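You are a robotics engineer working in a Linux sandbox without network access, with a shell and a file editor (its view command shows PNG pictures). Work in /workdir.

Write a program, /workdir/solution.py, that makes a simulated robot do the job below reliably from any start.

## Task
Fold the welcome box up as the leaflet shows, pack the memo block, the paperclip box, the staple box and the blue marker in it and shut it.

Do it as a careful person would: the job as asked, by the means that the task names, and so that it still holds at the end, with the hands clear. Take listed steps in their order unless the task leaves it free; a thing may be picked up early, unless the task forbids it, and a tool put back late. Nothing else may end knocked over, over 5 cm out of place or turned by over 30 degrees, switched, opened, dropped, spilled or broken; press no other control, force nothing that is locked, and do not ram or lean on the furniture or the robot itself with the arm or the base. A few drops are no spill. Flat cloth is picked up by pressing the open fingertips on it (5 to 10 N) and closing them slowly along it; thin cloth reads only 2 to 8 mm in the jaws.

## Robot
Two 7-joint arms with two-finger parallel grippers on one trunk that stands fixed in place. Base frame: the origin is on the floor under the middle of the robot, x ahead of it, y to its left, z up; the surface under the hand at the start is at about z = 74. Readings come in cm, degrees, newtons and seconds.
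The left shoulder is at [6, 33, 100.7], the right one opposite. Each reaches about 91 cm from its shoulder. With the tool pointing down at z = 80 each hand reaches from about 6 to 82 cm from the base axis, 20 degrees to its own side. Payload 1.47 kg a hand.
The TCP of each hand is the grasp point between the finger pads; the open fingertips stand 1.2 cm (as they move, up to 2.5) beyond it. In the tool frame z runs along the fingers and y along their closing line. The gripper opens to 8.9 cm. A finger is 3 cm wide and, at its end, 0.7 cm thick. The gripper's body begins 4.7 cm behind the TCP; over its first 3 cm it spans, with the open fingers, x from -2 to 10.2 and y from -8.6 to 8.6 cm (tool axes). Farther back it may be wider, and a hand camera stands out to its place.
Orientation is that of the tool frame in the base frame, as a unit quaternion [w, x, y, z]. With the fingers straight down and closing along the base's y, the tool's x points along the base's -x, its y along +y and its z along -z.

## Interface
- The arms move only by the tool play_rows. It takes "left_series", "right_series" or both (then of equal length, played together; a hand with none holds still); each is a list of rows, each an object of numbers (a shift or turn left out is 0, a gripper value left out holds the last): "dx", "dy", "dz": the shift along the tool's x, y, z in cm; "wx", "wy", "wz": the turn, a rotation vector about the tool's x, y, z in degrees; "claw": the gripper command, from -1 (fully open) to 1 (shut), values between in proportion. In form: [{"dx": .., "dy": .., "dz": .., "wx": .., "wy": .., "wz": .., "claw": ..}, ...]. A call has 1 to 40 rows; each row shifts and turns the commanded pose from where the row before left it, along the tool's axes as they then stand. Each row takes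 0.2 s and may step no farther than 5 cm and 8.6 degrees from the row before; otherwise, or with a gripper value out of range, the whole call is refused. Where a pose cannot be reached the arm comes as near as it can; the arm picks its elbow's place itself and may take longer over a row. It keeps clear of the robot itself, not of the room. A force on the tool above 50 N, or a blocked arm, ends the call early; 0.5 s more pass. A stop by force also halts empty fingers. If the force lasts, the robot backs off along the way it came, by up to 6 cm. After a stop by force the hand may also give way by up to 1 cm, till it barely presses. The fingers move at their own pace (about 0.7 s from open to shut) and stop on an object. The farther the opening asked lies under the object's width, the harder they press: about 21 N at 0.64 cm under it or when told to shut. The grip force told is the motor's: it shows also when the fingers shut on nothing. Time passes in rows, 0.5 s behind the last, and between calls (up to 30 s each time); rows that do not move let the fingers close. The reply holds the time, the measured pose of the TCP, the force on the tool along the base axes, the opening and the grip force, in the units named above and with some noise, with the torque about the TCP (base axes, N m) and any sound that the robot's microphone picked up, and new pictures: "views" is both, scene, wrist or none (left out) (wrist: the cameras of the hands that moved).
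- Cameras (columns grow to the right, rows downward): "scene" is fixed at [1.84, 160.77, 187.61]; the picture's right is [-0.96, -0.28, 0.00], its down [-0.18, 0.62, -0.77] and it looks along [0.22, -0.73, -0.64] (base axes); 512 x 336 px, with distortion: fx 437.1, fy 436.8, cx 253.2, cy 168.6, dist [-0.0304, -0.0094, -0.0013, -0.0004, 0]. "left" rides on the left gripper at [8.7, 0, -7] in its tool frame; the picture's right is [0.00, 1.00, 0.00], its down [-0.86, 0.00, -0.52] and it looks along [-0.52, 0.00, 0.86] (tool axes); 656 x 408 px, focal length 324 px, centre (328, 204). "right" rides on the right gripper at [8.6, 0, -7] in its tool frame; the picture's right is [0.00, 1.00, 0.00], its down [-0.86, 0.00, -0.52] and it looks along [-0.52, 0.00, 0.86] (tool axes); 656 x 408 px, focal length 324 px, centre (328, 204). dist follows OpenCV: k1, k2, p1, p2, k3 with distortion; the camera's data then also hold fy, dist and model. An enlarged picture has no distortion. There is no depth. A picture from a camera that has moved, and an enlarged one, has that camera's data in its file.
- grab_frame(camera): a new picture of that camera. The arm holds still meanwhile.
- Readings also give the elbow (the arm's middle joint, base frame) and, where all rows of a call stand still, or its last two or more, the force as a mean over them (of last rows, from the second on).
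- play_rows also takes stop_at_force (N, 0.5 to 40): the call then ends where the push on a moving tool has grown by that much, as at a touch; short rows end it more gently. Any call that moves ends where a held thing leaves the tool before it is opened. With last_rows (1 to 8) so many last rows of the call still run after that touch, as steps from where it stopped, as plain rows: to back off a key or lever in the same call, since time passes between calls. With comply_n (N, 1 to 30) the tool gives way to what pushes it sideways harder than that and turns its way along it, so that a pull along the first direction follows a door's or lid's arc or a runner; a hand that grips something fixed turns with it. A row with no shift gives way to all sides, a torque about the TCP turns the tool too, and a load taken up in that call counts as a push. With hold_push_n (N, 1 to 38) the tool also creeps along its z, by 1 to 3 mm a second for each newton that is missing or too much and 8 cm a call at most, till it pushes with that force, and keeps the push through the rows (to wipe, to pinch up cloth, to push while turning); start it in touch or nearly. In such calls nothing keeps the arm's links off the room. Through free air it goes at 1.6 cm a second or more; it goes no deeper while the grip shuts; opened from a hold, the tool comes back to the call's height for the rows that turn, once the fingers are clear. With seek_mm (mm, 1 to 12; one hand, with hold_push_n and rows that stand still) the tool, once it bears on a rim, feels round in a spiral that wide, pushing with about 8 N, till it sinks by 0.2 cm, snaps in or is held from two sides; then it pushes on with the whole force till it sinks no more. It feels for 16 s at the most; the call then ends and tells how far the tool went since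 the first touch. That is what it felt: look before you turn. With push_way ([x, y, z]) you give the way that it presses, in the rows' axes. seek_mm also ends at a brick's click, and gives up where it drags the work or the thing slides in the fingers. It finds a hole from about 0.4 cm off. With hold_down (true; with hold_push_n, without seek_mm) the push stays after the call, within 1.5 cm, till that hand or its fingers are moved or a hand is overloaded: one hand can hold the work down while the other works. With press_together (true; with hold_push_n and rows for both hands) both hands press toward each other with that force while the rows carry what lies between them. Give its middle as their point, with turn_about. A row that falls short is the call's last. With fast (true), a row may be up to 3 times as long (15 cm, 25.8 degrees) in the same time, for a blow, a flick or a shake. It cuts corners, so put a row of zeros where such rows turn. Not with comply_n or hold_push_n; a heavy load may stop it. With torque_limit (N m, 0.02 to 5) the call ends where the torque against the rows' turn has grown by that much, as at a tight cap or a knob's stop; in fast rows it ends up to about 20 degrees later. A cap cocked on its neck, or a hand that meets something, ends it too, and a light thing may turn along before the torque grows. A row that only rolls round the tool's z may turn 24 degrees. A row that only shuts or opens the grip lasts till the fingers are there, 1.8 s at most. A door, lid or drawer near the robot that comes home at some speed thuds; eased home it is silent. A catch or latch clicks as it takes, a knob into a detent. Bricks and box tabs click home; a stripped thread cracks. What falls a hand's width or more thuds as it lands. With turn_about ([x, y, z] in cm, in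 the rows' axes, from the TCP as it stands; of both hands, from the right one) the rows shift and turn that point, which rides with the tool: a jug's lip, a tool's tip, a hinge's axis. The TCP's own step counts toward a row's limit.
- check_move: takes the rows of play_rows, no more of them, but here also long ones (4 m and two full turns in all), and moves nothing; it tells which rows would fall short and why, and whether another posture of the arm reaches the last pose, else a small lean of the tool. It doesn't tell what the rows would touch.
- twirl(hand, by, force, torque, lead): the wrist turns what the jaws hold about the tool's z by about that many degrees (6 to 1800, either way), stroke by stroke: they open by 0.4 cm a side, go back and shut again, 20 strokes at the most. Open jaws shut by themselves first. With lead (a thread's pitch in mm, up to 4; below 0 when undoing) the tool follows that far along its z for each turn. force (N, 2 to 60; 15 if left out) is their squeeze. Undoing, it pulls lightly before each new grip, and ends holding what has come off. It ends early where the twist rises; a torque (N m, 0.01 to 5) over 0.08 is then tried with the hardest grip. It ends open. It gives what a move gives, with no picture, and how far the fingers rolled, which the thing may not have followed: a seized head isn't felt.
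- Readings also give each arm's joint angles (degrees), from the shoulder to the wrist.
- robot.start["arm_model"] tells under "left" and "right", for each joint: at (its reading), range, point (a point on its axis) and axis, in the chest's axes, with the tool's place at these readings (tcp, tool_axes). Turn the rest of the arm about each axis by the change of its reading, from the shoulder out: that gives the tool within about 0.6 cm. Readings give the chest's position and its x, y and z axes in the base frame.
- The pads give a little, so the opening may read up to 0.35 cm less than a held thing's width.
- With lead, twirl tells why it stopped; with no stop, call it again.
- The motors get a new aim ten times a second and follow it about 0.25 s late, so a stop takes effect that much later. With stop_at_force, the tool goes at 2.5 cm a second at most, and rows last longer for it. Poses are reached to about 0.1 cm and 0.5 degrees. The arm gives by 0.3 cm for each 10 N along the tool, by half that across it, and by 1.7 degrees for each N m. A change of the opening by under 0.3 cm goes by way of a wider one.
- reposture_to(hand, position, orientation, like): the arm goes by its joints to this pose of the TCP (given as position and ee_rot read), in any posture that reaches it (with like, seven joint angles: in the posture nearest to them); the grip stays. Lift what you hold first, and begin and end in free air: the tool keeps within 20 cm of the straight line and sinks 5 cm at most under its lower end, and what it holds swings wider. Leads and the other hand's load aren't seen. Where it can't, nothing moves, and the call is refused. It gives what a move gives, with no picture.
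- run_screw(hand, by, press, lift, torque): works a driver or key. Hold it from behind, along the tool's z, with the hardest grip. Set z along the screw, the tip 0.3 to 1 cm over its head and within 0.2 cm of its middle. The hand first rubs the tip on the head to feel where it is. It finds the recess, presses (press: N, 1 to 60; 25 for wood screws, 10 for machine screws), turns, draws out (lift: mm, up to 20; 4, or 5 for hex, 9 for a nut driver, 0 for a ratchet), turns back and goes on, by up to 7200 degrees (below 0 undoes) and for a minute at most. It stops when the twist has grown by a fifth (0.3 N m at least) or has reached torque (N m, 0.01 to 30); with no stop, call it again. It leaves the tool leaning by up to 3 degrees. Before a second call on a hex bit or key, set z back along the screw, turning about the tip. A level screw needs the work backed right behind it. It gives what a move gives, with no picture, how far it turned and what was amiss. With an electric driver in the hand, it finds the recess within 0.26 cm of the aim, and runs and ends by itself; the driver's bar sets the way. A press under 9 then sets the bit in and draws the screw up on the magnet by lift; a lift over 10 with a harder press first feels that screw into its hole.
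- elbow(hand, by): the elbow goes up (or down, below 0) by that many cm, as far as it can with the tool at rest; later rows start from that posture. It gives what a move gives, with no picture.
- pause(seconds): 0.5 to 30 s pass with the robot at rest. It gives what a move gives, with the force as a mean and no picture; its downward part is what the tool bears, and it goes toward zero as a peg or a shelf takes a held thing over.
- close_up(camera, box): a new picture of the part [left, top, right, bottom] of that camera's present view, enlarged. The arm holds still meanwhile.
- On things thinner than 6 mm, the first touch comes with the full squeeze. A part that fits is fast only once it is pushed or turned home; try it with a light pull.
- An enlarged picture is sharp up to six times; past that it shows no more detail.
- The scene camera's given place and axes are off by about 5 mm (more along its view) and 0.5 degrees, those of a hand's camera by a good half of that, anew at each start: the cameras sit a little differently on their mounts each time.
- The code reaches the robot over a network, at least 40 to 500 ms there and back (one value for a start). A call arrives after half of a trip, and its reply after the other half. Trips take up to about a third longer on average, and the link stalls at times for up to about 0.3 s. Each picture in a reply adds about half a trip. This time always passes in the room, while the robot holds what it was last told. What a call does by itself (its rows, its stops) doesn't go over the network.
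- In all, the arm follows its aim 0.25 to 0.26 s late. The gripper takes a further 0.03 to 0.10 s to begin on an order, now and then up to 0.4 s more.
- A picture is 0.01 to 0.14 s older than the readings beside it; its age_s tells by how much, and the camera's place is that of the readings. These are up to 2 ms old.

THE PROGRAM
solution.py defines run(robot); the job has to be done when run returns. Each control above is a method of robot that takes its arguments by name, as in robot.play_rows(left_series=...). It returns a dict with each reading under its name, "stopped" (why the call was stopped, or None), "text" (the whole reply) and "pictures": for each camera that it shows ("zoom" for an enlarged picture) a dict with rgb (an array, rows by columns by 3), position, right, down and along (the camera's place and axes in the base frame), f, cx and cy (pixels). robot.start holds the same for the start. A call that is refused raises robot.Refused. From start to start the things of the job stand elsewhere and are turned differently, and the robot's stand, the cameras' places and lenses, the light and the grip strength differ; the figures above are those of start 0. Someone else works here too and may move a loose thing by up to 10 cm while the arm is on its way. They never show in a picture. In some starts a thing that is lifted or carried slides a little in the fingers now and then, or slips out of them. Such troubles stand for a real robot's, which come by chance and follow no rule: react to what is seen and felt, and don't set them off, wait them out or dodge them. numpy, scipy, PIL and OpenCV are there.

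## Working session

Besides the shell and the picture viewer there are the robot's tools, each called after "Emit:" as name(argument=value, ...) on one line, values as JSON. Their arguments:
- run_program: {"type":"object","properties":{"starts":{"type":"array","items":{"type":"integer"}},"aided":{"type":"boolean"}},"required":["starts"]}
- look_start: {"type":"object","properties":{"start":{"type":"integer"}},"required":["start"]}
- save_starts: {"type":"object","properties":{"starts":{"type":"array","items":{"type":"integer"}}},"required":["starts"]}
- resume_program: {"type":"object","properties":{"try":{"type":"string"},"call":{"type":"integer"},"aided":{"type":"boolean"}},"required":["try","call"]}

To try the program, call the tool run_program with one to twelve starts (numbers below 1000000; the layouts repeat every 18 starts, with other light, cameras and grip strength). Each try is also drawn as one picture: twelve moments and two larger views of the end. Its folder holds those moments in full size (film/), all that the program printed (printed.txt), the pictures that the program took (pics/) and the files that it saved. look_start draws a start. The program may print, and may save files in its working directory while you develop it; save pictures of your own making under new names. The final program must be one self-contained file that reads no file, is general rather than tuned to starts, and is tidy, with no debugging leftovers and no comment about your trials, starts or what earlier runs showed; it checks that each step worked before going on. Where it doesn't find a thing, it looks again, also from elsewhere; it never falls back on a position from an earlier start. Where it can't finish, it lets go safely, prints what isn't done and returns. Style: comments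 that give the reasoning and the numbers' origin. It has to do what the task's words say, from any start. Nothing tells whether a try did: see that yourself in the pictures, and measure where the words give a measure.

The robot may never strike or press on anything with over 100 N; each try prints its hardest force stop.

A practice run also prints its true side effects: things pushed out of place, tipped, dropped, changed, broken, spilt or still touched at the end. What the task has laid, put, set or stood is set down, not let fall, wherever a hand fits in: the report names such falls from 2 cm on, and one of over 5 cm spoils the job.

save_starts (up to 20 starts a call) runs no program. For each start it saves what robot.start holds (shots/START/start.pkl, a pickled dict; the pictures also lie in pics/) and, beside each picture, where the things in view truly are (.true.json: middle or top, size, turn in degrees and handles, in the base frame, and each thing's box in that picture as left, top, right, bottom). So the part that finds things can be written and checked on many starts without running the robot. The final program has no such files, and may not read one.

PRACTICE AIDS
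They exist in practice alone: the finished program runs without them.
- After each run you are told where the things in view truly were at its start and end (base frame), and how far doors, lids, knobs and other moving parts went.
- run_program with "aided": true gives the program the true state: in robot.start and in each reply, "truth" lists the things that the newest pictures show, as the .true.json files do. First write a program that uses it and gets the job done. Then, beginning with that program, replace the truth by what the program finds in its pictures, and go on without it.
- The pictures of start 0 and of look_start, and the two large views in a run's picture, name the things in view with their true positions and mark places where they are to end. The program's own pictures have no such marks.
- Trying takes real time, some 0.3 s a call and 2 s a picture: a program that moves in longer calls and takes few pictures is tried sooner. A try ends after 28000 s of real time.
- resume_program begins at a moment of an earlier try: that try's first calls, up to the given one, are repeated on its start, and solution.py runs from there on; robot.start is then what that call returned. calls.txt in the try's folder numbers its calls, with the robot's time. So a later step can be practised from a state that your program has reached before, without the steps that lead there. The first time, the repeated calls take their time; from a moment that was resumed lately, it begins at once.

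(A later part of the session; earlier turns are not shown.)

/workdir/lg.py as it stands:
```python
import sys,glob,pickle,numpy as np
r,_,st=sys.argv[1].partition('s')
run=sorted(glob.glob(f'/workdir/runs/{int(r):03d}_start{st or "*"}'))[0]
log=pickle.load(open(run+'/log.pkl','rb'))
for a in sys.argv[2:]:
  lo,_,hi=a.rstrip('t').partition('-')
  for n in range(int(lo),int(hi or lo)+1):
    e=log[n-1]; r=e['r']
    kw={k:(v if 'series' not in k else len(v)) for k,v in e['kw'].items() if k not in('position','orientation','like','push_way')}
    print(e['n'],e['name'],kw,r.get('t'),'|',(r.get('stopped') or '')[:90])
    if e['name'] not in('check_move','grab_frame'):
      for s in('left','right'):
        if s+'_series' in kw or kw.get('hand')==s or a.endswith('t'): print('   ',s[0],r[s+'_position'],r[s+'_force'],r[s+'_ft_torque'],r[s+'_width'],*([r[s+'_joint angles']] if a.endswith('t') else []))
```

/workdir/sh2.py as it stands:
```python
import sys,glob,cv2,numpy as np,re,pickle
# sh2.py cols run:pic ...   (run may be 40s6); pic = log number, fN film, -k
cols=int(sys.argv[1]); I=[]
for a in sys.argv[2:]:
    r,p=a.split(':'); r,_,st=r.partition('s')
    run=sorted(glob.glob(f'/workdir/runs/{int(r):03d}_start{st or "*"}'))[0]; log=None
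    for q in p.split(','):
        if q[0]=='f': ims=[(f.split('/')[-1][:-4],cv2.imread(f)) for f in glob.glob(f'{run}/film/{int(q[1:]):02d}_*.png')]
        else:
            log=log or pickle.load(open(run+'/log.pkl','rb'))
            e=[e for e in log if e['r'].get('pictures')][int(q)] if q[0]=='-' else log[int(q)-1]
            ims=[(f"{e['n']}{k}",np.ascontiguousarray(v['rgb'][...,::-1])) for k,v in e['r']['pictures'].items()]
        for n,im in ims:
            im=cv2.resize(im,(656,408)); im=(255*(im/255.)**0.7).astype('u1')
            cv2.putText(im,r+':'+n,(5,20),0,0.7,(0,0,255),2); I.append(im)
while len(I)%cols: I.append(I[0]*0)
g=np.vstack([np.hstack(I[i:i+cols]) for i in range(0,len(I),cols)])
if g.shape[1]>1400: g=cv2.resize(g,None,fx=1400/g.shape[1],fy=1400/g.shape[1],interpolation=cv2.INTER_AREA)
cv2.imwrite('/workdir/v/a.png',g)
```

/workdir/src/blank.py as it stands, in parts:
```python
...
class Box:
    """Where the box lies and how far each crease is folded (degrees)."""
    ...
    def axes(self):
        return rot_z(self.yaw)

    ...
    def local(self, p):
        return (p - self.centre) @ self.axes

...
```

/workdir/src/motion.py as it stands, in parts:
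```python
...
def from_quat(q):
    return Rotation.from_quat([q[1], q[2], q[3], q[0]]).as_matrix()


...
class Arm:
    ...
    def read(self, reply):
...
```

```bash
cd /workdir && python3 lg.py 52s0 214-219t; python3 sh2.py 2 52s0:215,219 52s9:253,f11 52s17:73,f11; grep -h -E "rolled|latched|pressed|pinched" runs/052*/out.txt | cut -c1-200
```

```text
214 play_rows {'right_series': 12} 414.6 | 
    l [30.34, 37.52, 73.99] [0.4, 1.2, 7.1] [0.06, 0.02, -0.01] 6.99 [-30.6, -3.2, 12.3, 168.0, 58.8, 26.6, 36.2]
    r [33.88, 30.22, 79.05] [0.8, -7.6, 10.4] [-0.29, 0.07, 0.04] 2.24 [70.0, 54.0, -7.5, 66.3, 10.6, 57.4, 39.3]
215 grab_frame {'camera': 'right'} None | 
216 play_rows {'right_series': 7} 417.2 | 
    l [30.25, 37.82, 73.68] [1.7, 14.4, -1.7] [-1.33, 0.17, 0.18] 7.18 [-32.0, -1.2, 10.7, 166.8, 58.7, 28.6, 34.3]
    r [34.04, 30.97, 78.42] [0.8, -19.2, 22.2] [1.86, 0.55, 0.35] 3.17 [70.3, 56.2, -7.8, 63.5, 9.9, 57.6, 39.8]
217 play_rows {'right_series': 15} 421.5 | 
    l [30.25, 37.36, 74.02] [0.0, -2.1, 8.5] [0.14, 0.1, 0.06] 7.13 [-30.5, -3.4, 12.5, 168.2, 58.3, 26.8, 36.7]
    r [33.43, 29.99, 77.27] [2.1, 4.3, 12.7] [0.53, 0.32, -0.29] 1.87 [71.8, 59.5, -9.2, 58.5, 7.6, 64.0, 42.9]
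218 play_rows {'right_series': 2} 422.7 | 
    l [30.25, 37.37, 74.02] [-0.5, -2.0, 9.6] [0.16, 0.08, 0.04] 7.13 [-30.5, -3.4, 12.5, 168.2, 58.3, 26.8, 36.7]
    r [33.46, 29.93, 77.28] [0.8, 3.1, 13.0] [0.41, 0.45, -0.15] 1.78 [71.9, 59.6, -9.3, 58.3, 7.5, 64.3, 42.9]
219 grab_frame {'camera': 'right'} None | 
215 rolled WT=97 IW=48 FW=90 FFE=91 NFE=91 NS=90 FS=90 NBE=92 FBE=92 box[30.8, 38.0, 74.1],21.0,0 r [ 0.09 -8.37  5.05] F[-2. -7. 10.]
219 latched 1.78 False IW=100 FW=90 WT=72 FFE=91 NFE=91 NS=89 FS=89 NBE=92 FBE=91 box[30.5, 37.8, 74.1],20.0,0 r [ 0.09 -8.41  3.28] F[ 3.  3. 12.]
206 rolled WT=98 IW=45 FW=89 FFE=90 NFE=90 NBE=91 FBE=91 NS=90 FS=90 box[44.4, 33.1, 74.1],-17.0,0 r [ 0.05 -8.19  5.09] F[-1. -1.  8.]
210 latched 0.91 False IW=109 FW=90 WT=71 NFE=90 FFE=90 NBE=91 FBE=91 NS=89 FS=90 box[44.4, 33.0, 74.1],-17.0,0 r [-0.05 -8.81  2.88] F[1. 0. 4.]
214 pressed True WT=91 FW=91 IW=88 NFE=91 FFE=91 NBE=91 FBE=91 NS=89 FS=90 box[44.4, 33.0, 74.1],-17.0,0 r [-0.15 -8.75  7.76] F[ -5. -15.  29.]
218 pinched 0.9 IW=90 FW=90 WT=91 NFE=90 FFE=90 NBE=91 FBE=91 NS=89 FS=90 box[44.4, 33.0, 74.1],-17.0,0 r [-0.22 -8.79  3.19] F[-0. -1.  0.]
204 rolled WT=98 IW=46 FW=90 FFE=92 NFE=92 NBE=92 FBE=92 NS=90 FS=92 box[49.0, 24.5, 74.1],-6.0,0 r [-0.04 -8.15  5.09] F[ 0. -1.  8.]
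208 latched 0.91 False IW=110 FW=90 WT=70 FFE=90 NFE=90 NBE=92 FBE=92 NS=90 FS=91 box[49.0, 24.4, 74.1],-6.0,0 r [-0.03 -8.83  2.95] F[ 1.  1. -0.]
212 pressed True WT=94 IW=85 FW=91 FFE=91 NFE=91 NBE=92 FBE=92 NS=90 FS=91 box[49.0, 24.4, 74.1],-6.0,0 r [ 0.16 -8.49  7.73] F[ -7. -10.  28.]
216 pinched 0.91 FW=90 IW=87 WT=94 NFE=90 FFE=90 NBE=92 FBE=92 NS=90 FS=91 box[49.0, 24.3, 74.1],-6.0,0 r [-0.27 -8.82  2.95] F[ 0.  3. -0.]
205 rolled WT=98 IW=45 FW=89 FFE=91 NFE=91 NBE=91 FBE=91 NS=91 FS=90 box[53.2, 25.8, 74.1],-7.0,0 r [-0.03 -8.05  5.03] F[-1. -1.  8.]
209 latched 0.96 False IW=110 FW=90 WT=70 NFE=90 FFE=90 NBE=91 FBE=91 NS=90 FS=90 box[53.2, 25.8, 74.1],-7.0,0 r [-0.16 -8.84  2.94] F[-3.  2.  2.]
213 pressed True WT=94 FW=91 IW=86 FFE=91 NFE=91 NBE=91 FBE=91 NS=90 FS=90 box[53.2, 25.8, 74.1],-7.0,0 r [ 0.28 -8.66  7.73] F[ -8. -11.  27.]
217 pinched 0.91 FW=90 IW=87 WT=93 NFE=90 FFE=90 NBE=91 FBE=91 NS=90 FS=90 box[53.2, 25.7, 74.1],-7.0,0 r [-0.33 -8.8   2.99] F[-0.  1.  0.]
206 rolled WT=98 IW=43 FW=89 NFE=90 FFE=91 NBE=90 NS=90 FBE=92 FS=91 box[47.2, 31.6, 74.1],-4.0,0 r [-0.03 -8.1   5.18] F[ 1. -1.  8.]
210 latched 0.92 False IW=109 FW=90 WT=71 NFE=90 FFE=90 NBE=90 NS=90 FBE=92 FS=91 box[47.2, 31.6, 74.1],-4.0,0 r [-0.15 -8.86  2.87] F[-1.  2.  2.]
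214 pressed True WT=94 FW=91 IW=86 NFE=91 FFE=91 NBE=90 NS=90 FBE=92 FS=91 box[47.2, 31.6, 74.1],-4.0,0 r [-0.14 -8.66  7.72] F[ -8. -12.  28.]
218 pinched 0.9 FW=90 IW=87 WT=93 NFE=90 FFE=90 NBE=90 NS=90 FBE=92 FS=91 box[47.2, 31.6, 74.1],-4.0,0 r [-0.23 -8.88  3.01] F[0. 1. 0.]
214 rolled WT=98 IW=47 FW=89 NFE=91 FFE=90 NBE=93 FBE=91 NS=91 FS=91 box[34.5, 19.0, 74.1],13.0,0 r [ 0.03 -8.11  4.97] F[-1. -1.  6.]
218 latched 0.93 False IW=110 FW=90 WT=70 NFE=90 FFE=90 NBE=93 FBE=91 NS=91 FS=91 box[34.5, 19.0, 74.1],13.0,0 r [-0.17 -8.84  2.89] F[-3.  0.  4.]
222 pressed True WT=93 FW=91 IW=86 NFE=91 FFE=91 NBE=93 FBE=91 NS=91 FS=91 box[34.5, 19.0, 74.1],13.0,0 r [ 0.   -8.75  7.75] F[-11.  -9.  30.]
226 pinched 0.91 FW=90 IW=88 WT=93 NFE=90 FFE=90 NBE=93 FBE=91 NS=91 FS=91 box[34.5, 19.0, 74.1],13.0,0 r [-0.18 -8.85  3.21] F[ 0.  2. -0.]
203 rolled WT=98 IW=46 FW=90 FFE=91 NFE=92 NBE=92 FBE=91 NS=90 FS=90 box[44.7, 10.0, 74.1],18.0,0 r [ 0.01 -8.08  5.07] F[ 0. -1.  7.]
207 latched 0.93 False IW=109 FW=90 WT=71 NFE=90 FFE=90 NBE=92 FBE=91 NS=89 FS=89 box[44.7, 10.0, 74.1],18.0,0 r [-0.14 -8.85  2.93] F[-2.  2.  1.]
211 pressed True WT=92 IW=88 FW=91 NFE=90 FFE=90 NBE=92 FBE=91 NS=90 FS=90 box[44.7, 10.0, 74.1],18.0,0 r [-0.15 -8.64  7.73] F[-14.  -5.  30.]
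215 pinched 0.92 FW=90 IW=89 WT=92 NFE=90 FFE=90 NBE=92 FBE=91 NS=90 FS=90 box[44.7, 10.0, 74.1],18.0,0 r [-0.06 -8.86  3.23] F[ 1. -0. -0.]
216 rolled WT=98 IW=44 FW=90 FFE=91 NFE=91 NBE=94 FBE=93 NS=90 FS=90 box[35.0, 22.0, 74.1],16.0,0 r [-0.02 -8.01  4.97] F[-1.  1.  8.]
220 latched 0.93 False IW=109 FW=90 WT=72 NFE=90 FFE=90 NBE=94 FBE=93 NS=90 FS=90 box[35.0, 22.0, 74.1],16.0,0 r [-0.15 -8.89  2.91] F[-1.  2.  1.]
224 pressed True WT=94 FW=91 IW=86 FFE=91 NFE=91 NBE=94 FBE=93 NS=90 FS=90 box[35.0, 22.0, 74.1],16.0,0 r [-0.03 -8.79  7.75] F[-13.  -8.  29.]
228 pinched 0.97 FW=90 IW=87 WT=93 NFE=90 FFE=90 NBE=94 FBE=93 NS=90 FS=90 box[35.0, 21.9, 74.1],16.0,0 r [-0.2  -8.83  3.2 ] F[0. 2. 0.]
```

View /workdir/v/a.png

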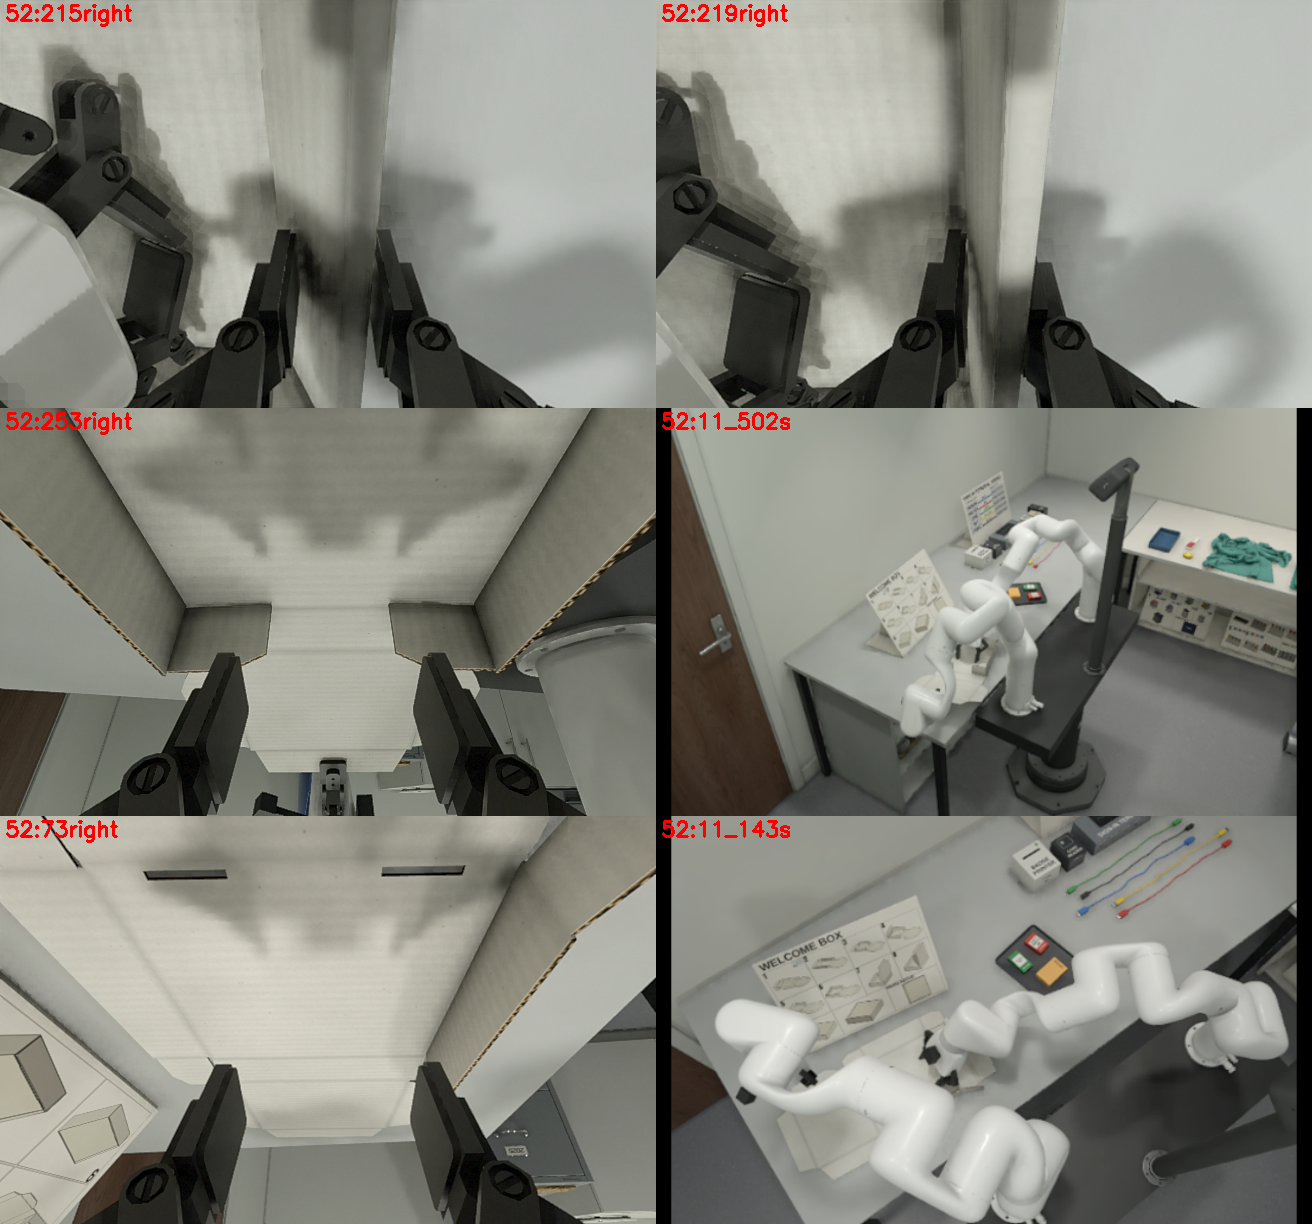

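```bash
cd /workdir && python3 - <<'E'
import pickle,numpy as np
log=pickle.load(open('runs/052_start0/log.pkl','rb'))
prev=None
for e in log[140:219]:
    r=e['r']
    if 'left_position' in r:
        cur=np.array(r['left_position'])
        if prev is None or np.linalg.norm(cur-prev)>0.15 or 'left_series' in e['kw']:
            print(e['n'],e['tag'],{k:(v if 'series' not in k else len(v)) for k,v in e['kw'].items() if k not in('position','orientation','like','push_way')},cur,r['left_force'],r['left_ft_torque'],r['left_width'],r['left_joint angles'],r['right_force']); prev=cur
E
python3 lg.py 52s17 73-77t; python3 lg.py 52s9 244-256
```

```text
141 ear done {'right_series': 11} [23.33 44.72 85.12] [0.1, -0.7, 0.9] [0.0, 0.0, 0.02] 7.0 [-50.1, -33.4, -4.5, 167.4, 20.7, 61.7, 44.0] [0.0, -0.7, -0.1]
142 ear done {'left_series': 1} [23.26 44.7  85.12] [-0.8, 0.4, 0.3] [0.02, -0.01, 0.01] 7.0 [-50.2, -33.6, -4.5, 167.5, 20.6, 61.8, 44.0] [0.7, -1.0, 0.1]
143 ear done {'left_series': 9} [ 24.67  68.28 107.14] [-1.2, 0.4, -0.1] [-0.01, 0.01, 0.0] 7.0 [-62.1, -15.5, -0.1, 115.8, 0.0, 79.7, 75.9] [0.2, 0.7, -0.2]
144 ear done {'hand': 'left'} [ 24.74  68.34 107.01] [0.3, -0.2, 0.1] [0.0, 0.0, 0.01] 7.0 [-58.2, -15.4, -3.3, 115.9, -0.9, 79.4, 48.6] [-0.6, -0.7, 0.2]
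146 ear done {'left_series': 9} [41.41 45.97 85.12] [-0.2, -0.1, 0.2] [0.02, 0.02, 0.0] 4.95 [-42.4, -5.6, 15.6, 144.1, 23.4, 45.5, 65.9] [-0.1, -0.4, 0.3]
148 pinch {'left_series': 2} [40.88 46.01 78.56] [0.0, -0.7, 0.3] [-0.03, 0.01, 0.0] 4.95 [-41.4, 4.4, 15.5, 146.8, 25.5, 33.4, 62.2] [0.3, -0.5, -0.6]
149 pinch {'left_series': 2} [40.89 45.97 78.43] [0.6, 0.1, 0.5] [-0.07, 0.0, -0.03] 0.27 [-41.4, 4.5, 15.6, 146.8, 25.4, 33.2, 62.2] [0.1, -0.4, 0.3]
150 pinch {'left_series': 5} [39.59 41.51 78.49] [0.1, 0.2, -0.4] [0.06, 0.05, -0.02] 0.27 [-37.9, -0.4, 18.5, 152.9, 30.2, 31.0, 64.1] [0.6, -0.7, -0.6]
151 pinch {'left_series': 2} [39.57 41.51 78.46] [-1.0, -0.4, -0.5] [-0.03, 0.02, 0.0] 4.96 [-37.8, -0.4, 18.5, 152.9, 30.2, 31.0, 64.3] [0.8, -0.3, 0.6]
153 carried {'left_series': 2} [39.63 41.57 85.04] [0.6, 1.1, 0.1] [-0.01, 0.02, -0.02] 4.96 [-38.2, -12.2, 17.0, 150.8, 26.7, 44.6, 68.8] [0.2, -0.6, 0.1]
155 carried {'left_series': 3} [30.46 37.99 84.86] [-0.6, -0.3, 0.5] [0.02, -0.03, 0.0] 6.52 [-38.8, -33.1, 12.1, 167.9, 36.1, 54.0, 57.2] [0.1, -0.3, 0.3]
157 hold {'left_series': 2} [30.32 38.29 77.5 ] [0.0, -0.2, 0.3] [0.0, 0.0, 0.01] 6.52 [-35.0, -13.6, 11.7, 169.0, 46.5, 35.7, 45.3] [0.7, 0.1, 1.1]
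158 hold {'left_series': 8, 'hold_push_n': 10.0} [30.52 38.44 76.79] [0.5, -0.5, 9.0] [0.02, 0.01, 0.0] 6.02 [-34.1, -11.3, 11.6, 168.8, 48.8, 33.2, 43.2] [-0.2, -0.4, 0.3]
159 hold {'left_series': 8, 'hold_down': True, 'hold_push_n': 22.0} [30.63 38.41 76.5 ] [-1.6, -4.4, 23.0] [-0.01, 0.26, -0.02] 6.82 [-33.9, -9.9, 11.6, 168.2, 48.9, 32.8, 43.2] [-0.2, -0.8, 0.4]
160 hold {'left_series': 3, 'hold_down': True, 'hold_push_n': 22.0} [30.59 38.38 76.48] [-2.2, 3.2, 20.0] [0.16, 0.19, -0.11] 6.85 [-33.6, -10.3, 11.8, 168.6, 49.3, 32.2, 43.4] [0.0, -0.2, 0.6]
161 hold {'left_series': 3, 'hold_down': True, 'hold_push_n': 22.0} [30.53 38.37 76.52] [1.4, -3.4, 21.5] [0.1, -0.02, 0.06] 6.76 [-33.7, -10.4, 11.5, 168.7, 49.9, 32.5, 42.5] [0.2, -0.9, 0.0]
186 ear done {'left_series': 8, 'hold_down': True, 'hold_push_n': 30.0} [30.53 38.39 76.37] [1.1, -5.3, 30.5] [0.04, 0.16, 0.06] 7.04 [-33.4, -10.1, 11.6, 168.8, 50.0, 31.8, 42.5] [0.4, -0.3, 0.2]
187 ear done {'left_series': 3, 'hold_down': True, 'hold_push_n': 30.0} [30.73 37.97 76.16] [0.6, 5.2, 20.3] [0.27, -0.08, 0.02] 6.97 [-32.1, -10.0, 12.4, 169.2, 52.3, 30.2, 42.4] [0.9, 0.0, 0.4]
188 ear done {'right_series': 7} [30.45 37.4  74.11] [1.3, -2.7, 9.5] [0.14, 0.05, -0.01] 7.19 [-30.5, -3.7, 12.6, 168.1, 58.6, 26.7, 36.7] [1.3, -0.6, 0.4]
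195 front {'right_series': 7, 'hold_push_n': 8.999999999999998} [30.35 37.54 74.02] [0.0, 1.9, 7.7] [0.1, 0.02, -0.02] 7.11 [-30.6, -3.3, 12.4, 168.1, 58.7, 26.6, 36.3] [1.5, -7.0, 4.5]
216 rolled {'right_series': 7} [30.25 37.82 73.68] [1.7, 14.4, -1.7] [-1.33, 0.17, 0.18] 7.18 [-32.0, -1.2, 10.7, 166.8, 58.7, 28.6, 34.3] [0.8, -19.2, 22.2]
217 rolled {'right_series': 15} [30.25 37.36 74.02] [0.0, -2.1, 8.5] [0.14, 0.1, 0.06] 7.13 [-30.5, -3.4, 12.5, 168.2, 58.3, 26.8, 36.7] [2.1, 4.3, 12.7]
73 grab_frame {'camera': 'right'} None | 
74 play_rows {'right_series': 2} 135.9 | 
    l [51.94, 56.33, 106.83] [-0.3, -0.9, -0.3] [0.0, -0.01, 0.02] 6.49 [-24.3, 7.5, -2.9, 91.2, 0.5, 81.6, 80.7]
    r [43.8, 30.65, 77.45] [0.2, 1.1, 1.0] [-0.03, 0.0, -0.02] 6.5 [59.1, 53.7, -1.7, 77.0, 24.3, 28.2, 136.4]
75 play_rows {'right_series': 8, 'hold_push_n': 10.0} 138.2 | 
    l [51.93, 56.33, 106.84] [0.1, 0.4, -0.2] [-0.01, 0.02, 0.01] 6.49 [-24.3, 7.6, -2.9, 91.1, 0.5, 81.7, 80.6]
    r [43.9, 30.81, 76.68] [-1.5, -2.9, 9.3] [-0.08, 0.22, 0.03] 6.5 [59.1, 55.0, -1.6, 75.8, 24.2, 28.2, 136.2]
76 play_rows {'right_series': 8, 'hold_down': True, 'hold_push_n': 36.0} 140.6 | 
    l [51.89, 56.27, 106.89] [0.1, -0.9, -0.6] [-0.01, 0.0, 0.03] 6.49 [-24.3, 7.6, -2.9, 91.1, 0.5, 81.7, 80.6]
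    r [44.05, 31.05, 76.5] [-7.6, -11.7, 35.9] [-0.4, 0.62, 0.12] 6.97 [58.3, 55.6, -0.6, 75.4, 24.9, 27.2, 135.0]
77 play_rows {'right_series': 3, 'hold_down': True, 'hold_push_n': 36.0} 142.5 | stopped in row 3 (right hand): the arm was blocked; the commanded pose is now the measured
    l [51.96, 56.32, 106.81] [0.4, 0.7, 1.0] [0.0, -0.01, 0.02] 6.49 [-24.3, 7.6, -2.9, 91.1, 0.5, 81.7, 80.6]
    r [44.04, 31.01, 76.78] [-0.4, 1.0, 0.9] [-0.09, 0.06, 0.06] 6.53 [58.0, 54.6, 0.1, 77.3, 25.8, 25.2, 134.0]
244 play_rows {'left_series': 2} 483.2 | 
    l [25.62, 54.22, 83.55] [-0.2, -0.2, 0.6] [0.04, -0.03, -0.02] 1.99
245 play_rows {'left_series': 2} 484.9 | 
    l [25.63, 54.19, 83.52] [-0.6, 1.0, -0.9] [-0.09, -0.07, -0.02] 0.31
246 play_rows {'right_series': 3} 486.4 | 
    r [37.18, 13.35, 86.21] [0.3, -0.3, -0.2] [0.04, 0.02, 0.0] 3.92
247 play_rows {'right_series': 1} 487.5 | 
    r [37.23, 13.39, 86.19] [0.4, -0.4, -0.2] [-0.02, 0.03, 0.0] 3.95
248 play_rows {'right_series': 6} 489.7 | 
    r [40.43, 3.35, 107.04] [-0.2, 0.0, 0.7] [-0.03, -0.03, -0.01] 3.9
249 reposture_to {'hand': 'right'} 492.4 | 
    r [40.33, 3.32, 107.01] [1.1, 0.1, 0.5] [0.01, 0.02, 0.01] 3.94
250 check_move {'right_series': 2} None | 
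251 grab_frame {'camera': 'right'} None | 
252 play_rows {'right_series': 8} 495.8 | 
    r [34.97, 22.61, 84.91] [-0.4, -0.5, 0.1] [-0.03, -0.02, 0.0] 6.48
253 grab_frame {'camera': 'right'} None | 
254 play_rows {'right_series': 2} 497.7 | 
    r [34.71, 23.0, 77.74] [0.3, -0.5, 6.5] [-0.61, -0.13, 0.08] 6.48
255 play_rows {'right_series': 8, 'hold_push_n': 10.0} 500.2 | 
    r [34.72, 23.0, 77.53] [-0.6, -0.3, 9.2] [-1.04, -0.28, -0.08] 6.48
256 play_rows {'right_series': 8, 'hold_down': True, 'hold_push_n': 30.0} 501.7 | stopped in row 4 (right hand): the force on the tool passed its limit at 50 N (the reading
    r [34.76, 23.05, 76.75] [0.4, 1.1, 1.5] [0.03, 0.08, -0.06] 6.53
```

```bash
cd /workdir && python3 - <<'E'
import pickle,numpy as np,glob,sys
for s in (3,7,11,12,15,16):
    log=pickle.load(open(f'runs/052_start{s}/log.pkl','rb'))
    print('==',s)
    for e in log:
        r=e['r']
        if e['kw'].get('hold_down'):
            a='left' if 'left_series' in e['kw'] else 'right'
            print(e['n'],e['tag'][:9],a[0],len(e['kw'][a+'_series']),round(e['kw']['hold_push_n']),round(r[a+'_position'][2]-74,2),r[a+'_force'],r[a+'_ft_torque'],r[a+'_width']) if s in (3,15) or e['tag']=='hold' and e['n']>230 else 0
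E
grep -h -E " hold .*BW| held .*BW" runs/052*/out.txt | cut -c1-220
```

```text
== 3
36 hold l 8 36 2.55 [-8.1, 3.8, 35.5] [0.16, 0.77, -0.15] 6.84
37 hold l 3 36 2.54 [0.1, -1.6, 34.0] [0.11, 0.12, 0.18] 6.84
38 hold l 3 36 2.5 [1.1, 0.9, 35.1] [0.3, -0.14, 0.18] 6.95
76 hold r 8 36 2.56 [-5.9, -6.2, 35.6] [-0.48, 0.81, 0.11] 6.9
77 hold r 3 36 2.57 [-5.8, -2.0, 35.5] [-0.36, 0.71, 0.07] 6.89
113 hold r 8 22 2.59 [-5.2, -5.8, 20.8] [-0.42, 0.56, 0.05] 6.77
114 hold r 3 22 2.59 [-3.2, -0.8, 21.1] [-0.23, 0.22, -0.12] 6.73
158 hold l 8 22 2.58 [-4.5, 0.9, 21.9] [0.09, 0.51, -0.05] 6.77
159 hold l 3 22 2.6 [-0.4, 0.2, 21.1] [0.07, 0.25, 0.09] 6.71
184 ear done l 8 30 2.51 [-4.6, -0.8, 32.6] [0.12, 0.47, 0.03] 6.86
185 ear done l 3 30 2.49 [-2.7, 8.3, 30.6] [0.41, 0.0, 0.06] 6.93
186 ear done l 3 30 2.52 [-2.1, 2.5, 30.0] [0.27, 0.06, 0.11] 6.83
254 hold r 8 30 2.63 [-4.7, -7.4, 29.4] [-0.62, 0.35, 0.07] 6.77
255 hold r 3 30 2.64 [-1.3, -0.5, 28.1] [-0.35, 0.35, -0.07] 6.73
278 back up r 8 30 2.63 [-0.6, 2.3, 30.2] [-0.25, 0.19, -0.23] 6.73
325 hold r 8 30 2.62 [-4.8, -10.0, 30.1] [-0.53, 0.66, 0.29] 6.83
326 hold r 3 30 2.63 [-0.8, 3.3, 25.6] [-0.13, 0.3, -0.11] 6.72
327 hold r 3 30 2.59 [-2.9, -1.9, 30.2] [-0.24, 0.25, -0.09] 6.79
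364 hold r 8 20 7.11 [-4.5, -4.3, 20.0] [-0.06, 0.52, 0.05] 6.71
365 hold r 3 20 7.08 [-1.0, -1.6, 18.5] [0.11, 0.12, 0.02] 6.62
457 hold r 8 20 6.91 [-4.1, -3.9, 18.9] [0.01, 0.52, 0.02] 6.73
458 hold r 3 20 6.93 [-0.8, -0.3, 18.0] [0.13, 0.08, 0.02] 6.64
== 7
243 hold r 8 30 2.93 [-4.0, -5.4, 28.8] [-2.87, -0.28, -0.31] 6.57
244 hold r 3 30 2.98 [-1.4, 0.9, 28.5] [-2.89, -0.2, -0.2] 6.52
285 hold r 8 30 2.63 [-5.1, -8.7, 29.7] [-0.49, 0.68, 0.04] 6.77
286 hold r 3 30 2.63 [-1.4, 0.9, 27.4] [-0.16, 0.38, 0.11] 6.72
354 hold r 8 20 7.02 [-4.4, -5.1, 21.1] [0.05, 0.35, 0.21] 6.65
355 hold r 3 20 7.0 [-0.4, -0.5, 17.8] [0.19, 0.12, 0.06] 6.6
== 11
246 hold r 8 30 2.97 [-4.0, -3.8, 27.9] [-2.95, 0.02, -0.33] 6.53
247 hold r 3 30 3.05 [0.9, 0.6, 29.3] [-2.91, 0.11, -0.11] 6.47
287 hold r 8 30 2.58 [-6.3, -8.5, 29.6] [-0.53, 0.83, 0.23] 6.94
288 hold r 3 30 2.6 [-2.2, -0.4, 27.3] [-0.15, 0.32, -0.17] 6.82
289 hold r 3 30 2.58 [-2.8, -0.8, 30.4] [-0.2, 0.33, -0.2] 6.9
367 hold r 8 20 6.83 [-4.3, -6.1, 20.3] [-0.01, 0.56, 0.19] 6.73
368 hold r 3 20 6.78 [-1.8, -2.8, 19.3] [0.09, 0.35, 0.0] 6.73
369 hold r 3 20 6.75 [-0.4, 0.1, 17.8] [0.2, 0.2, -0.02] 6.73
461 hold r 8 20 6.91 [-4.1, -3.2, 19.5] [-0.01, 0.58, 0.03] 6.71
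462 hold r 3 20 6.84 [-0.4, -1.1, 18.5] [0.09, 0.28, -0.03] 6.71
== 12
243 hold r 8 30 2.59 [-6.2, -7.7, 29.2] [-0.36, 0.71, 0.18] 6.9
244 hold r 3 30 2.63 [-1.4, 2.9, 27.4] [-0.07, 0.37, -0.11] 6.81
245 hold r 3 30 2.59 [-2.0, -3.3, 29.3] [-0.19, 0.32, -0.15] 6.87
285 hold r 8 30 2.6 [-6.3, -8.0, 30.4] [-0.85, 0.66, 0.2] 6.79
286 hold r 3 30 2.61 [-1.0, 0.6, 28.3] [-0.36, 0.27, -0.1] 6.7
333 hold r 8 30 2.63 [-6.6, -9.0, 30.4] [-0.62, 0.85, 0.12] 6.83
334 hold r 3 30 2.59 [-1.4, 1.1, 28.7] [-0.34, 0.28, -0.23] 6.83
335 hold r 3 30 2.58 [-2.1, -2.1, 30.5] [-0.33, 0.36, -0.03] 6.83
382 hold r 8 20 6.89 [-3.5, -4.0, 19.6] [-0.04, 0.64, 0.13] 6.7
383 hold r 3 20 6.83 [-0.6, -1.4, 18.2] [0.1, 0.16, 0.06] 6.7
475 hold r 8 20 6.89 [-4.2, -4.1, 19.9] [-0.03, 0.61, 0.15] 6.8
476 hold r 3 20 6.83 [-1.3, -1.3, 17.5] [0.16, 0.16, 0.03] 6.67
== 15
37 hold l 8 36 2.52 [-10.2, 0.7, 35.7] [0.16, 1.2, -0.11] 7.01
38 hold l 3 36 2.49 [-2.0, -0.7, 33.9] [0.17, 0.11, 0.38] 7.01
39 hold l 3 36 2.41 [2.7, -1.4, 33.1] [0.16, -0.11, 0.3] 7.11
77 hold r 8 36 2.45 [-8.8, -10.5, 36.2] [-0.49, 1.03, 0.28] 7.14
78 hold r 3 36 2.53 [-6.4, -0.2, 34.7] [-0.22, 0.71, -0.08] 7.0
103 hold r 8 22 2.56 [-4.8, -6.1, 21.7] [-0.33, 0.61, 0.11] 6.81
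104 hold r 3 22 2.59 [0.0, 2.1, 19.3] [-0.05, 0.23, -0.11] 6.75
105 hold r 3 22 2.57 [-3.8, -2.7, 22.5] [-0.23, 0.25, -0.12] 6.82
149 hold l 8 22 2.57 [-6.5, -0.6, 22.0] [0.2, 0.5, -0.03] 6.82
150 hold l 3 22 2.55 [-1.2, -0.3, 19.3] [0.14, 0.18, 0.13] 6.77
175 ear done l 8 30 2.46 [-4.9, -0.8, 30.4] [0.21, 0.38, 0.05] 7.01
176 ear done l 3 30 2.52 [-1.7, 4.3, 28.6] [0.31, 0.1, 0.12] 6.9
177 ear done l 3 30 2.5 [0.0, 5.0, 28.9] [0.35, -0.04, 0.15] 6.9
245 hold r 8 30 2.6 [-6.9, -7.2, 30.5] [-0.62, 0.62, 0.09] 6.83
246 hold r 3 30 2.61 [-1.7, 1.1, 28.8] [-0.11, 0.33, -0.09] 6.78
285 hold r 8 30 2.58 [-5.4, -6.2, 29.3] [-0.77, 0.6, -0.28] 6.88
286 hold r 3 30 2.59 [-1.9, 0.2, 27.3] [-0.39, 0.39, -0.1] 6.85
333 hold r 8 30 2.56 [-7.7, -7.8, 30.2] [-0.57, 0.79, 0.08] 6.93
334 hold r 3 30 2.58 [-2.0, 0.7, 28.9] [-0.24, 0.3, -0.23] 6.82
381 hold r 8 20 6.84 [-7.1, -3.4, 21.0] [0.12, 0.6, 0.13] 6.8
382 hold r 3 20 6.79 [-1.1, -1.0, 18.1] [0.14, 0.18, -0.02] 6.72
383 hold r 3 20 6.7 [-0.6, -1.2, 18.4] [0.23, 0.06, 0.04] 6.75
475 hold r 8 20 6.82 [-5.0, -3.4, 19.7] [0.06, 0.55, 0.14] 6.79
476 hold r 3 20 6.81 [-1.9, -2.1, 19.0] [0.16, 0.24, 0.02] 6.78
== 16
246 hold r 8 30 2.6 [-6.5, -7.4, 29.3] [-0.65, 0.55, 0.05] 6.86
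247 hold r 3 30 2.62 [-1.5, 1.4, 27.7] [-0.22, 0.4, -0.15] 6.78
248 hold r 3 30 2.58 [-3.1, -4.0, 30.9] [-0.31, 0.39, -0.13] 6.86
288 hold r 8 30 2.65 [-6.9, -8.7, 29.8] [-0.67, 0.71, -0.15] 6.83
289 hold r 3 30 2.64 [-1.4, 2.2, 27.9] [-0.42, 0.55, 0.09] 6.75
290 hold r 3 30 2.61 [-1.7, -1.7, 30.9] [-0.43, 0.53, 0.04] 6.78
337 hold r 8 30 2.61 [-7.0, -9.8, 29.1] [-0.69, 0.67, 0.08] 6.84
338 hold r 3 30 2.61 [-1.1, 2.5, 26.9] [-0.24, 0.51, 0.02] 6.76
339 hold r 3 30 2.58 [-2.8, -3.1, 29.9] [-0.32, 0.42, -0.05] 6.8
386 hold r 8 20 6.97 [-4.9, -3.9, 20.3] [0.04, 0.56, 0.03] 6.72
387 hold r 3 20 6.93 [-1.7, -1.1, 17.6] [0.13, 0.22, -0.01] 6.6
479 hold r 8 20 6.73 [-5.9, -1.9, 20.6] [0.12, 0.62, 0.15] 6.72
480 hold r 3 20 6.66 [-0.9, -0.8, 16.3] [0.19, 0.23, 0.03] 6.62
243 hold flap=10 NBE=91 WT=90 NS=89 FBE=91 FS=90 lid=7 IW=90 FW=89 BW=6 box[42.7, 26.8, 74.9],3.0,5 r [-0.24  1.24 11.07] F[ 1. -1. -0.]
250 held flap=7 FBE=91 NBE=91 FS=90 BW=10 NS=89 IW=90 WT=89 lid=9 NFE=90 box[42.8, 27.0, 74.4],3.0,1 l [-0.26 34.01  9.58] F[ 1. -2.  0.] r [0.16 2.07 3.05] F[ 1.  1. 28.]
284 hold WT=89 FS=90 NS=90 IW=90 FBE=91 NBE=90 FW=89 BW=36 FFE=90 lid=-1 box[41.7, 23.6, 74.1],16.0,0 r [ 0.04  1.49 10.75] F[ 0. -0. -0.]
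364 hold WT=89 FW=89 IW=90 FS=90 NS=90 FBE=91 NBE=90 BW=32 box[41.8, 22.2, 74.1],18.0,0 r [  0.17 -10.23  10.85] F[ 0. -1.  0.]
458 hold WT=89 FW=89 IW=90 NS=90 FS=90 flap=75 NBE=90 FBE=91 BW=32 box[41.8, 22.5, 74.1],18.0,0 r [ -0.08 -10.1   11.1 ] F[-0.  0.  0.]
240 hold flap=10 WT=92 lid=7 FS=91 FBE=92 NBE=92 NS=90 IW=87 FW=90 BW=5 box[49.1, 24.1, 75.0],4.0,5 r [ 0.04  0.92 10.86] F[ 0.  0. -0.]
248 held flap=5 IW=87 NS=90 FS=91 WT=92 NBE=91 FBE=91 BW=13 lid=10 FFE=90 FW=90 box[49.1, 24.7, 74.1],4.0,0 l [-0.14 32.96  9.51] F[ 0.  0. -0.] r [-0.07  0.56  2.59] F[-3. -3. 30.]
282 hold WT=92 FS=91 NS=90 IW=87 FBE=91 NBE=91 BW=36 FFE=90 lid=-1 box[50.0, 23.0, 74.1],23.0,0 r [-0.02  1.29 11.09] F[0. 1. 0.]
330 hold WT=91 FS=91 NS=90 IW=88 FBE=91 NBE=91 BW=34 lid=-2 fwing=97 box[50.2, 23.5, 74.1],20.0,0 r [ 0.1   1.45 11.18] F[-0.  0. -0.]
379 hold WT=91 FW=90 IW=89 NS=90 FS=91 NBE=91 FBE=91 BW=32 box[48.5, 17.0, 74.1],19.0,0 r [ -0.01 -10.45  11.05] F[-0. -1. -0.]
472 hold WT=90 FW=89 IW=89 NS=90 FS=91 flap=75 NBE=91 FBE=91 BW=31 box[48.4, 17.3, 74.1],19.0,0 r [  0.01 -10.43  11.04] F[ 0. -0. -0.]
100 hold FS=90 NS=88 FBE=-24 FFE=-24 NFE=-16 BW=1 NBE=-17 box[52.9, 23.7, 74.1],3.0,0 r [ 0.09 -2.24 10.85] F[-1.  0. -0.]
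242 hold flap=10 NBE=91 FBE=91 WT=92 NS=90 FS=90 lid=7 IW=88 BW=6 FW=90 box[53.2, 23.2, 74.9],8.0,5 r [-0.24  1.45 10.96] F[-1.  0. -0.]
249 held flap=6 NS=90 FS=90 IW=88 NBE=91 FBE=91 BW=12 WT=91 lid=10 FFE=90 FW=90 box[53.3, 23.7, 74.1],8.0,0 l [-0.19 33.64  9.59] F[ 1.  0. -0.] r [-0.08  1.43  2.61] F[-0.  2. 27.]
282 hold WT=90 FS=90 IW=89 NS=90 FBE=91 NBE=91 FW=89 BW=36 FFE=90 lid=-1 box[54.8, 16.1, 74.1],23.0,0 r [ 0.16  1.28 11.15] F[ 1. -0. -2.]
330 hold WT=90 FS=90 IW=89 NS=90 FBE=91 NBE=91 BW=33 lid=-2 fwing=95 box[55.1, 16.5, 74.1],15.0,0 r [ 0.03  1.36 10.95] F[ 0. -1. -1.]
378 hold WT=90 FW=89 IW=90 NS=90 FS=90 NBE=91 FBE=91 BW=32 fwing=95 lid=-2 box[54.0, 12.3, 74.1],10.0,0 r [ -0.16 -10.15  11.04] F[-0.  0. -0.]
472 hold WT=90 FW=89 IW=90 FS=90 NS=90 flap=75 FBE=91 NBE=91 BW=31 box[54.0, 12.4, 74.1],10.0,0 r [  0.21 -10.32  11.09] F[ 1. -0.  0.]
243 hold flap=10 NBE=90 FBE=92 NS=90 lid=7 WT=92 FS=91 IW=88 BW=6 FW=90 box[47.1, 25.1, 74.9],6.0,5 r [-0.19  1.66 11.2 ] F[ 0. -1. -0.]
251 held flap=6 NS=90 FS=91 NBE=90 IW=88 FBE=92 BW=12 WT=91 lid=10 box[47.1, 25.6, 74.1],6.0,0 l [-0.14 33.51  9.56] F[ 1. -1. -0.] r [-0.11  1.45  2.58] F[-4. -3. 31.]
285 hold WT=91 FS=91 NS=90 FBE=92 IW=88 NBE=90 BW=36 FFE=90 lid=-1 box[49.7, 24.0, 74.1],24.0,0 r [ 0.09  1.55 10.94] F[ 0.  0. -1.]
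334 hold WT=91 FS=91 NS=90 IW=89 FBE=92 NBE=90 BW=33 lid=-2 fwing=93 box[50.1, 24.6, 74.1],21.0,0 r [ 0.02  1.44 11.2 ] F[-1. -0.  0.]
383 hold WT=90 FW=89 IW=89 FS=91 NS=90 FBE=92 NBE=90 BW=32 nwing=93 box[48.7, 17.9, 74.1],11.0,0 r [  0.18 -10.3   11.  ] F[-0. -0.  1.]
476 hold WT=90 FW=89 IW=89 FS=91 NS=90 flap=75 FBE=92 NBE=90 BW=32 box[48.8, 18.1, 74.1],11.0,0 r [  0.11 -10.44  10.89] F[ 0. -0. -0.]
251 hold flap=10 NBE=93 FBE=91 NS=91 WT=91 FS=90 lid=7 IW=88 BW=6 FW=90 box[34.9, 18.2, 74.9],13.0,4 r [-0.14  1.77 11.03] F[-1. -0. -1.]
258 held flap=6 NS=91 NBE=93 IW=88 FS=90 FBE=91 BW=12 WT=91 lid=10 FFE=90 box[34.9, 18.6, 74.1],13.0,0 l [-0.16 34.    9.59] F[ 1.  0. -0.] r [-0.27  1.53  2.64] F[ 1.  1. 27.]
322 hold WT=90 FS=90 IW=89 NS=90 NBE=93 FBE=91 BW=34 lid=-2 fwing=97 flap=1 box[38.9, 21.9, 74.1],14.0,0 r [-0.08  1.4  10.79] F[ 0.  0. -0.]
454 hold WT=90 FW=89 IW=89 NS=90 FS=90 flap=76 NBE=93 FBE=91 BW=34 box[38.8, 22.0, 74.1],13.0,0 r [ -0.11 -10.42  10.93] F[-0.  0. -0.]
240 hold flap=10 NBE=92 FBE=91 NS=90 FS=90 WT=90 lid=7 BW=5 IW=89 FW=89 box[41.0, 20.6, 74.9],9.0,5 r [-0.    2.05 10.8 ] F[-0. -0.  0.]
247 held flap=7 FBE=91 NBE=92 FS=90 BW=11 NS=89 IW=89 WT=90 FW=89 lid=8 box[41.1, 20.8, 74.3],9.0,1 l [-0.06 34.2   9.61] F[ 1. -3. -0.] r [0.3  2.12 2.98] F[-0.  2. 29.]
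282 hold WT=89 FS=89 NS=90 FBE=91 IW=90 NBE=92 BW=37 FW=89 lid=-2 box[41.7, 19.3, 74.1],14.0,0 r [ 0.06  1.54 11.14] F[1. 1. 1.]
253 hold flap=10 NBE=94 FBE=93 WT=92 FS=90 NS=90 lid=7 IW=87 BW=6 FW=90 box[35.3, 21.2, 74.9],16.0,4 r [ 0.07  1.45 10.91] F[-1. -0.  0.]
```

```bash
cd /workdir && python3 - <<'E'
import pickle,numpy as np,glob,sys
exec(open('src/motion.py').read()+open('src/blank.py').read())
log=pickle.load(open(f'runs/052_start12/log.pkl','rb'))
b=Box((49.1,24.7,74),4)
for e in log[238:250]:
    r=e['r']
    if 'right_ee_rot' in r: print(e['n'],b.local(np.array(r['right_position'])).round(2), (b.axes.T@from_quat(r['right_ee_rot'])).round(2).tolist())
    for k,p in (r.get('pictures') or {}).items(): print(e['n'],k,b.local(np.array(p['position'])).round(2),list(p))
E
python3 sh2.py 2 52s12:248,240 52s11:250,243
```

```text
239 [ 0.    0.32 10.86] [[0.0, -1.0, -0.0], [-0.88, -0.0, 0.47], [-0.47, 0.0, -0.88]]
240 right [  0.11 -10.6   13.  ] ['position', 'right', 'down', 'along', 'f', 'cx', 'cy', 'age_s', 'rgb']
241 [-0.07  0.44  3.23] [[0.0, -1.0, 0.0], [-0.88, -0.0, 0.47], [-0.47, -0.0, -0.88]]
242 [0.06 0.49 2.69] [[-0.0, -1.0, 0.0], [-0.88, 0.0, 0.47], [-0.47, -0.0, -0.88]]
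243 [0.2  0.56 2.59] [[0.0, -1.0, -0.01], [-0.88, -0.01, 0.48], [-0.48, 0.01, -0.88]]
244 [-0.04  0.53  2.63] [[0.0, -1.0, 0.01], [-0.87, 0.01, 0.49], [-0.49, -0.01, -0.87]]
245 [-0.07  0.56  2.59] [[0.0, -1.0, 0.02], [-0.88, 0.01, 0.48], [-0.48, -0.01, -0.88]]
246 scene [-24.64  11.24 103.12] ['position', 'right', 'down', 'along', 'f', 'cx', 'cy', 'fy', 'dist', 'model', 'age_s', 'rgb']
247 left [ 8.35 39.2  12.7 ] ['position', 'right', 'down', 'along', 'f', 'cx', 'cy', 'age_s', 'rgb']
248 right [ -0.09 -10.4    4.56] ['position', 'right', 'down', 'along', 'f', 'cx', 'cy', 'age_s', 'rgb']
249 [-0.08  0.59  2.6 ] [[0.0, -1.0, 0.02], [-0.87, 0.01, 0.49], [-0.49, -0.01, -0.87]]
250 scene [-24.64  11.24 103.12] ['position', 'right', 'down', 'along', 'f', 'cx', 'cy', 'fy', 'dist', 'model', 'age_s', 'rgb']
```

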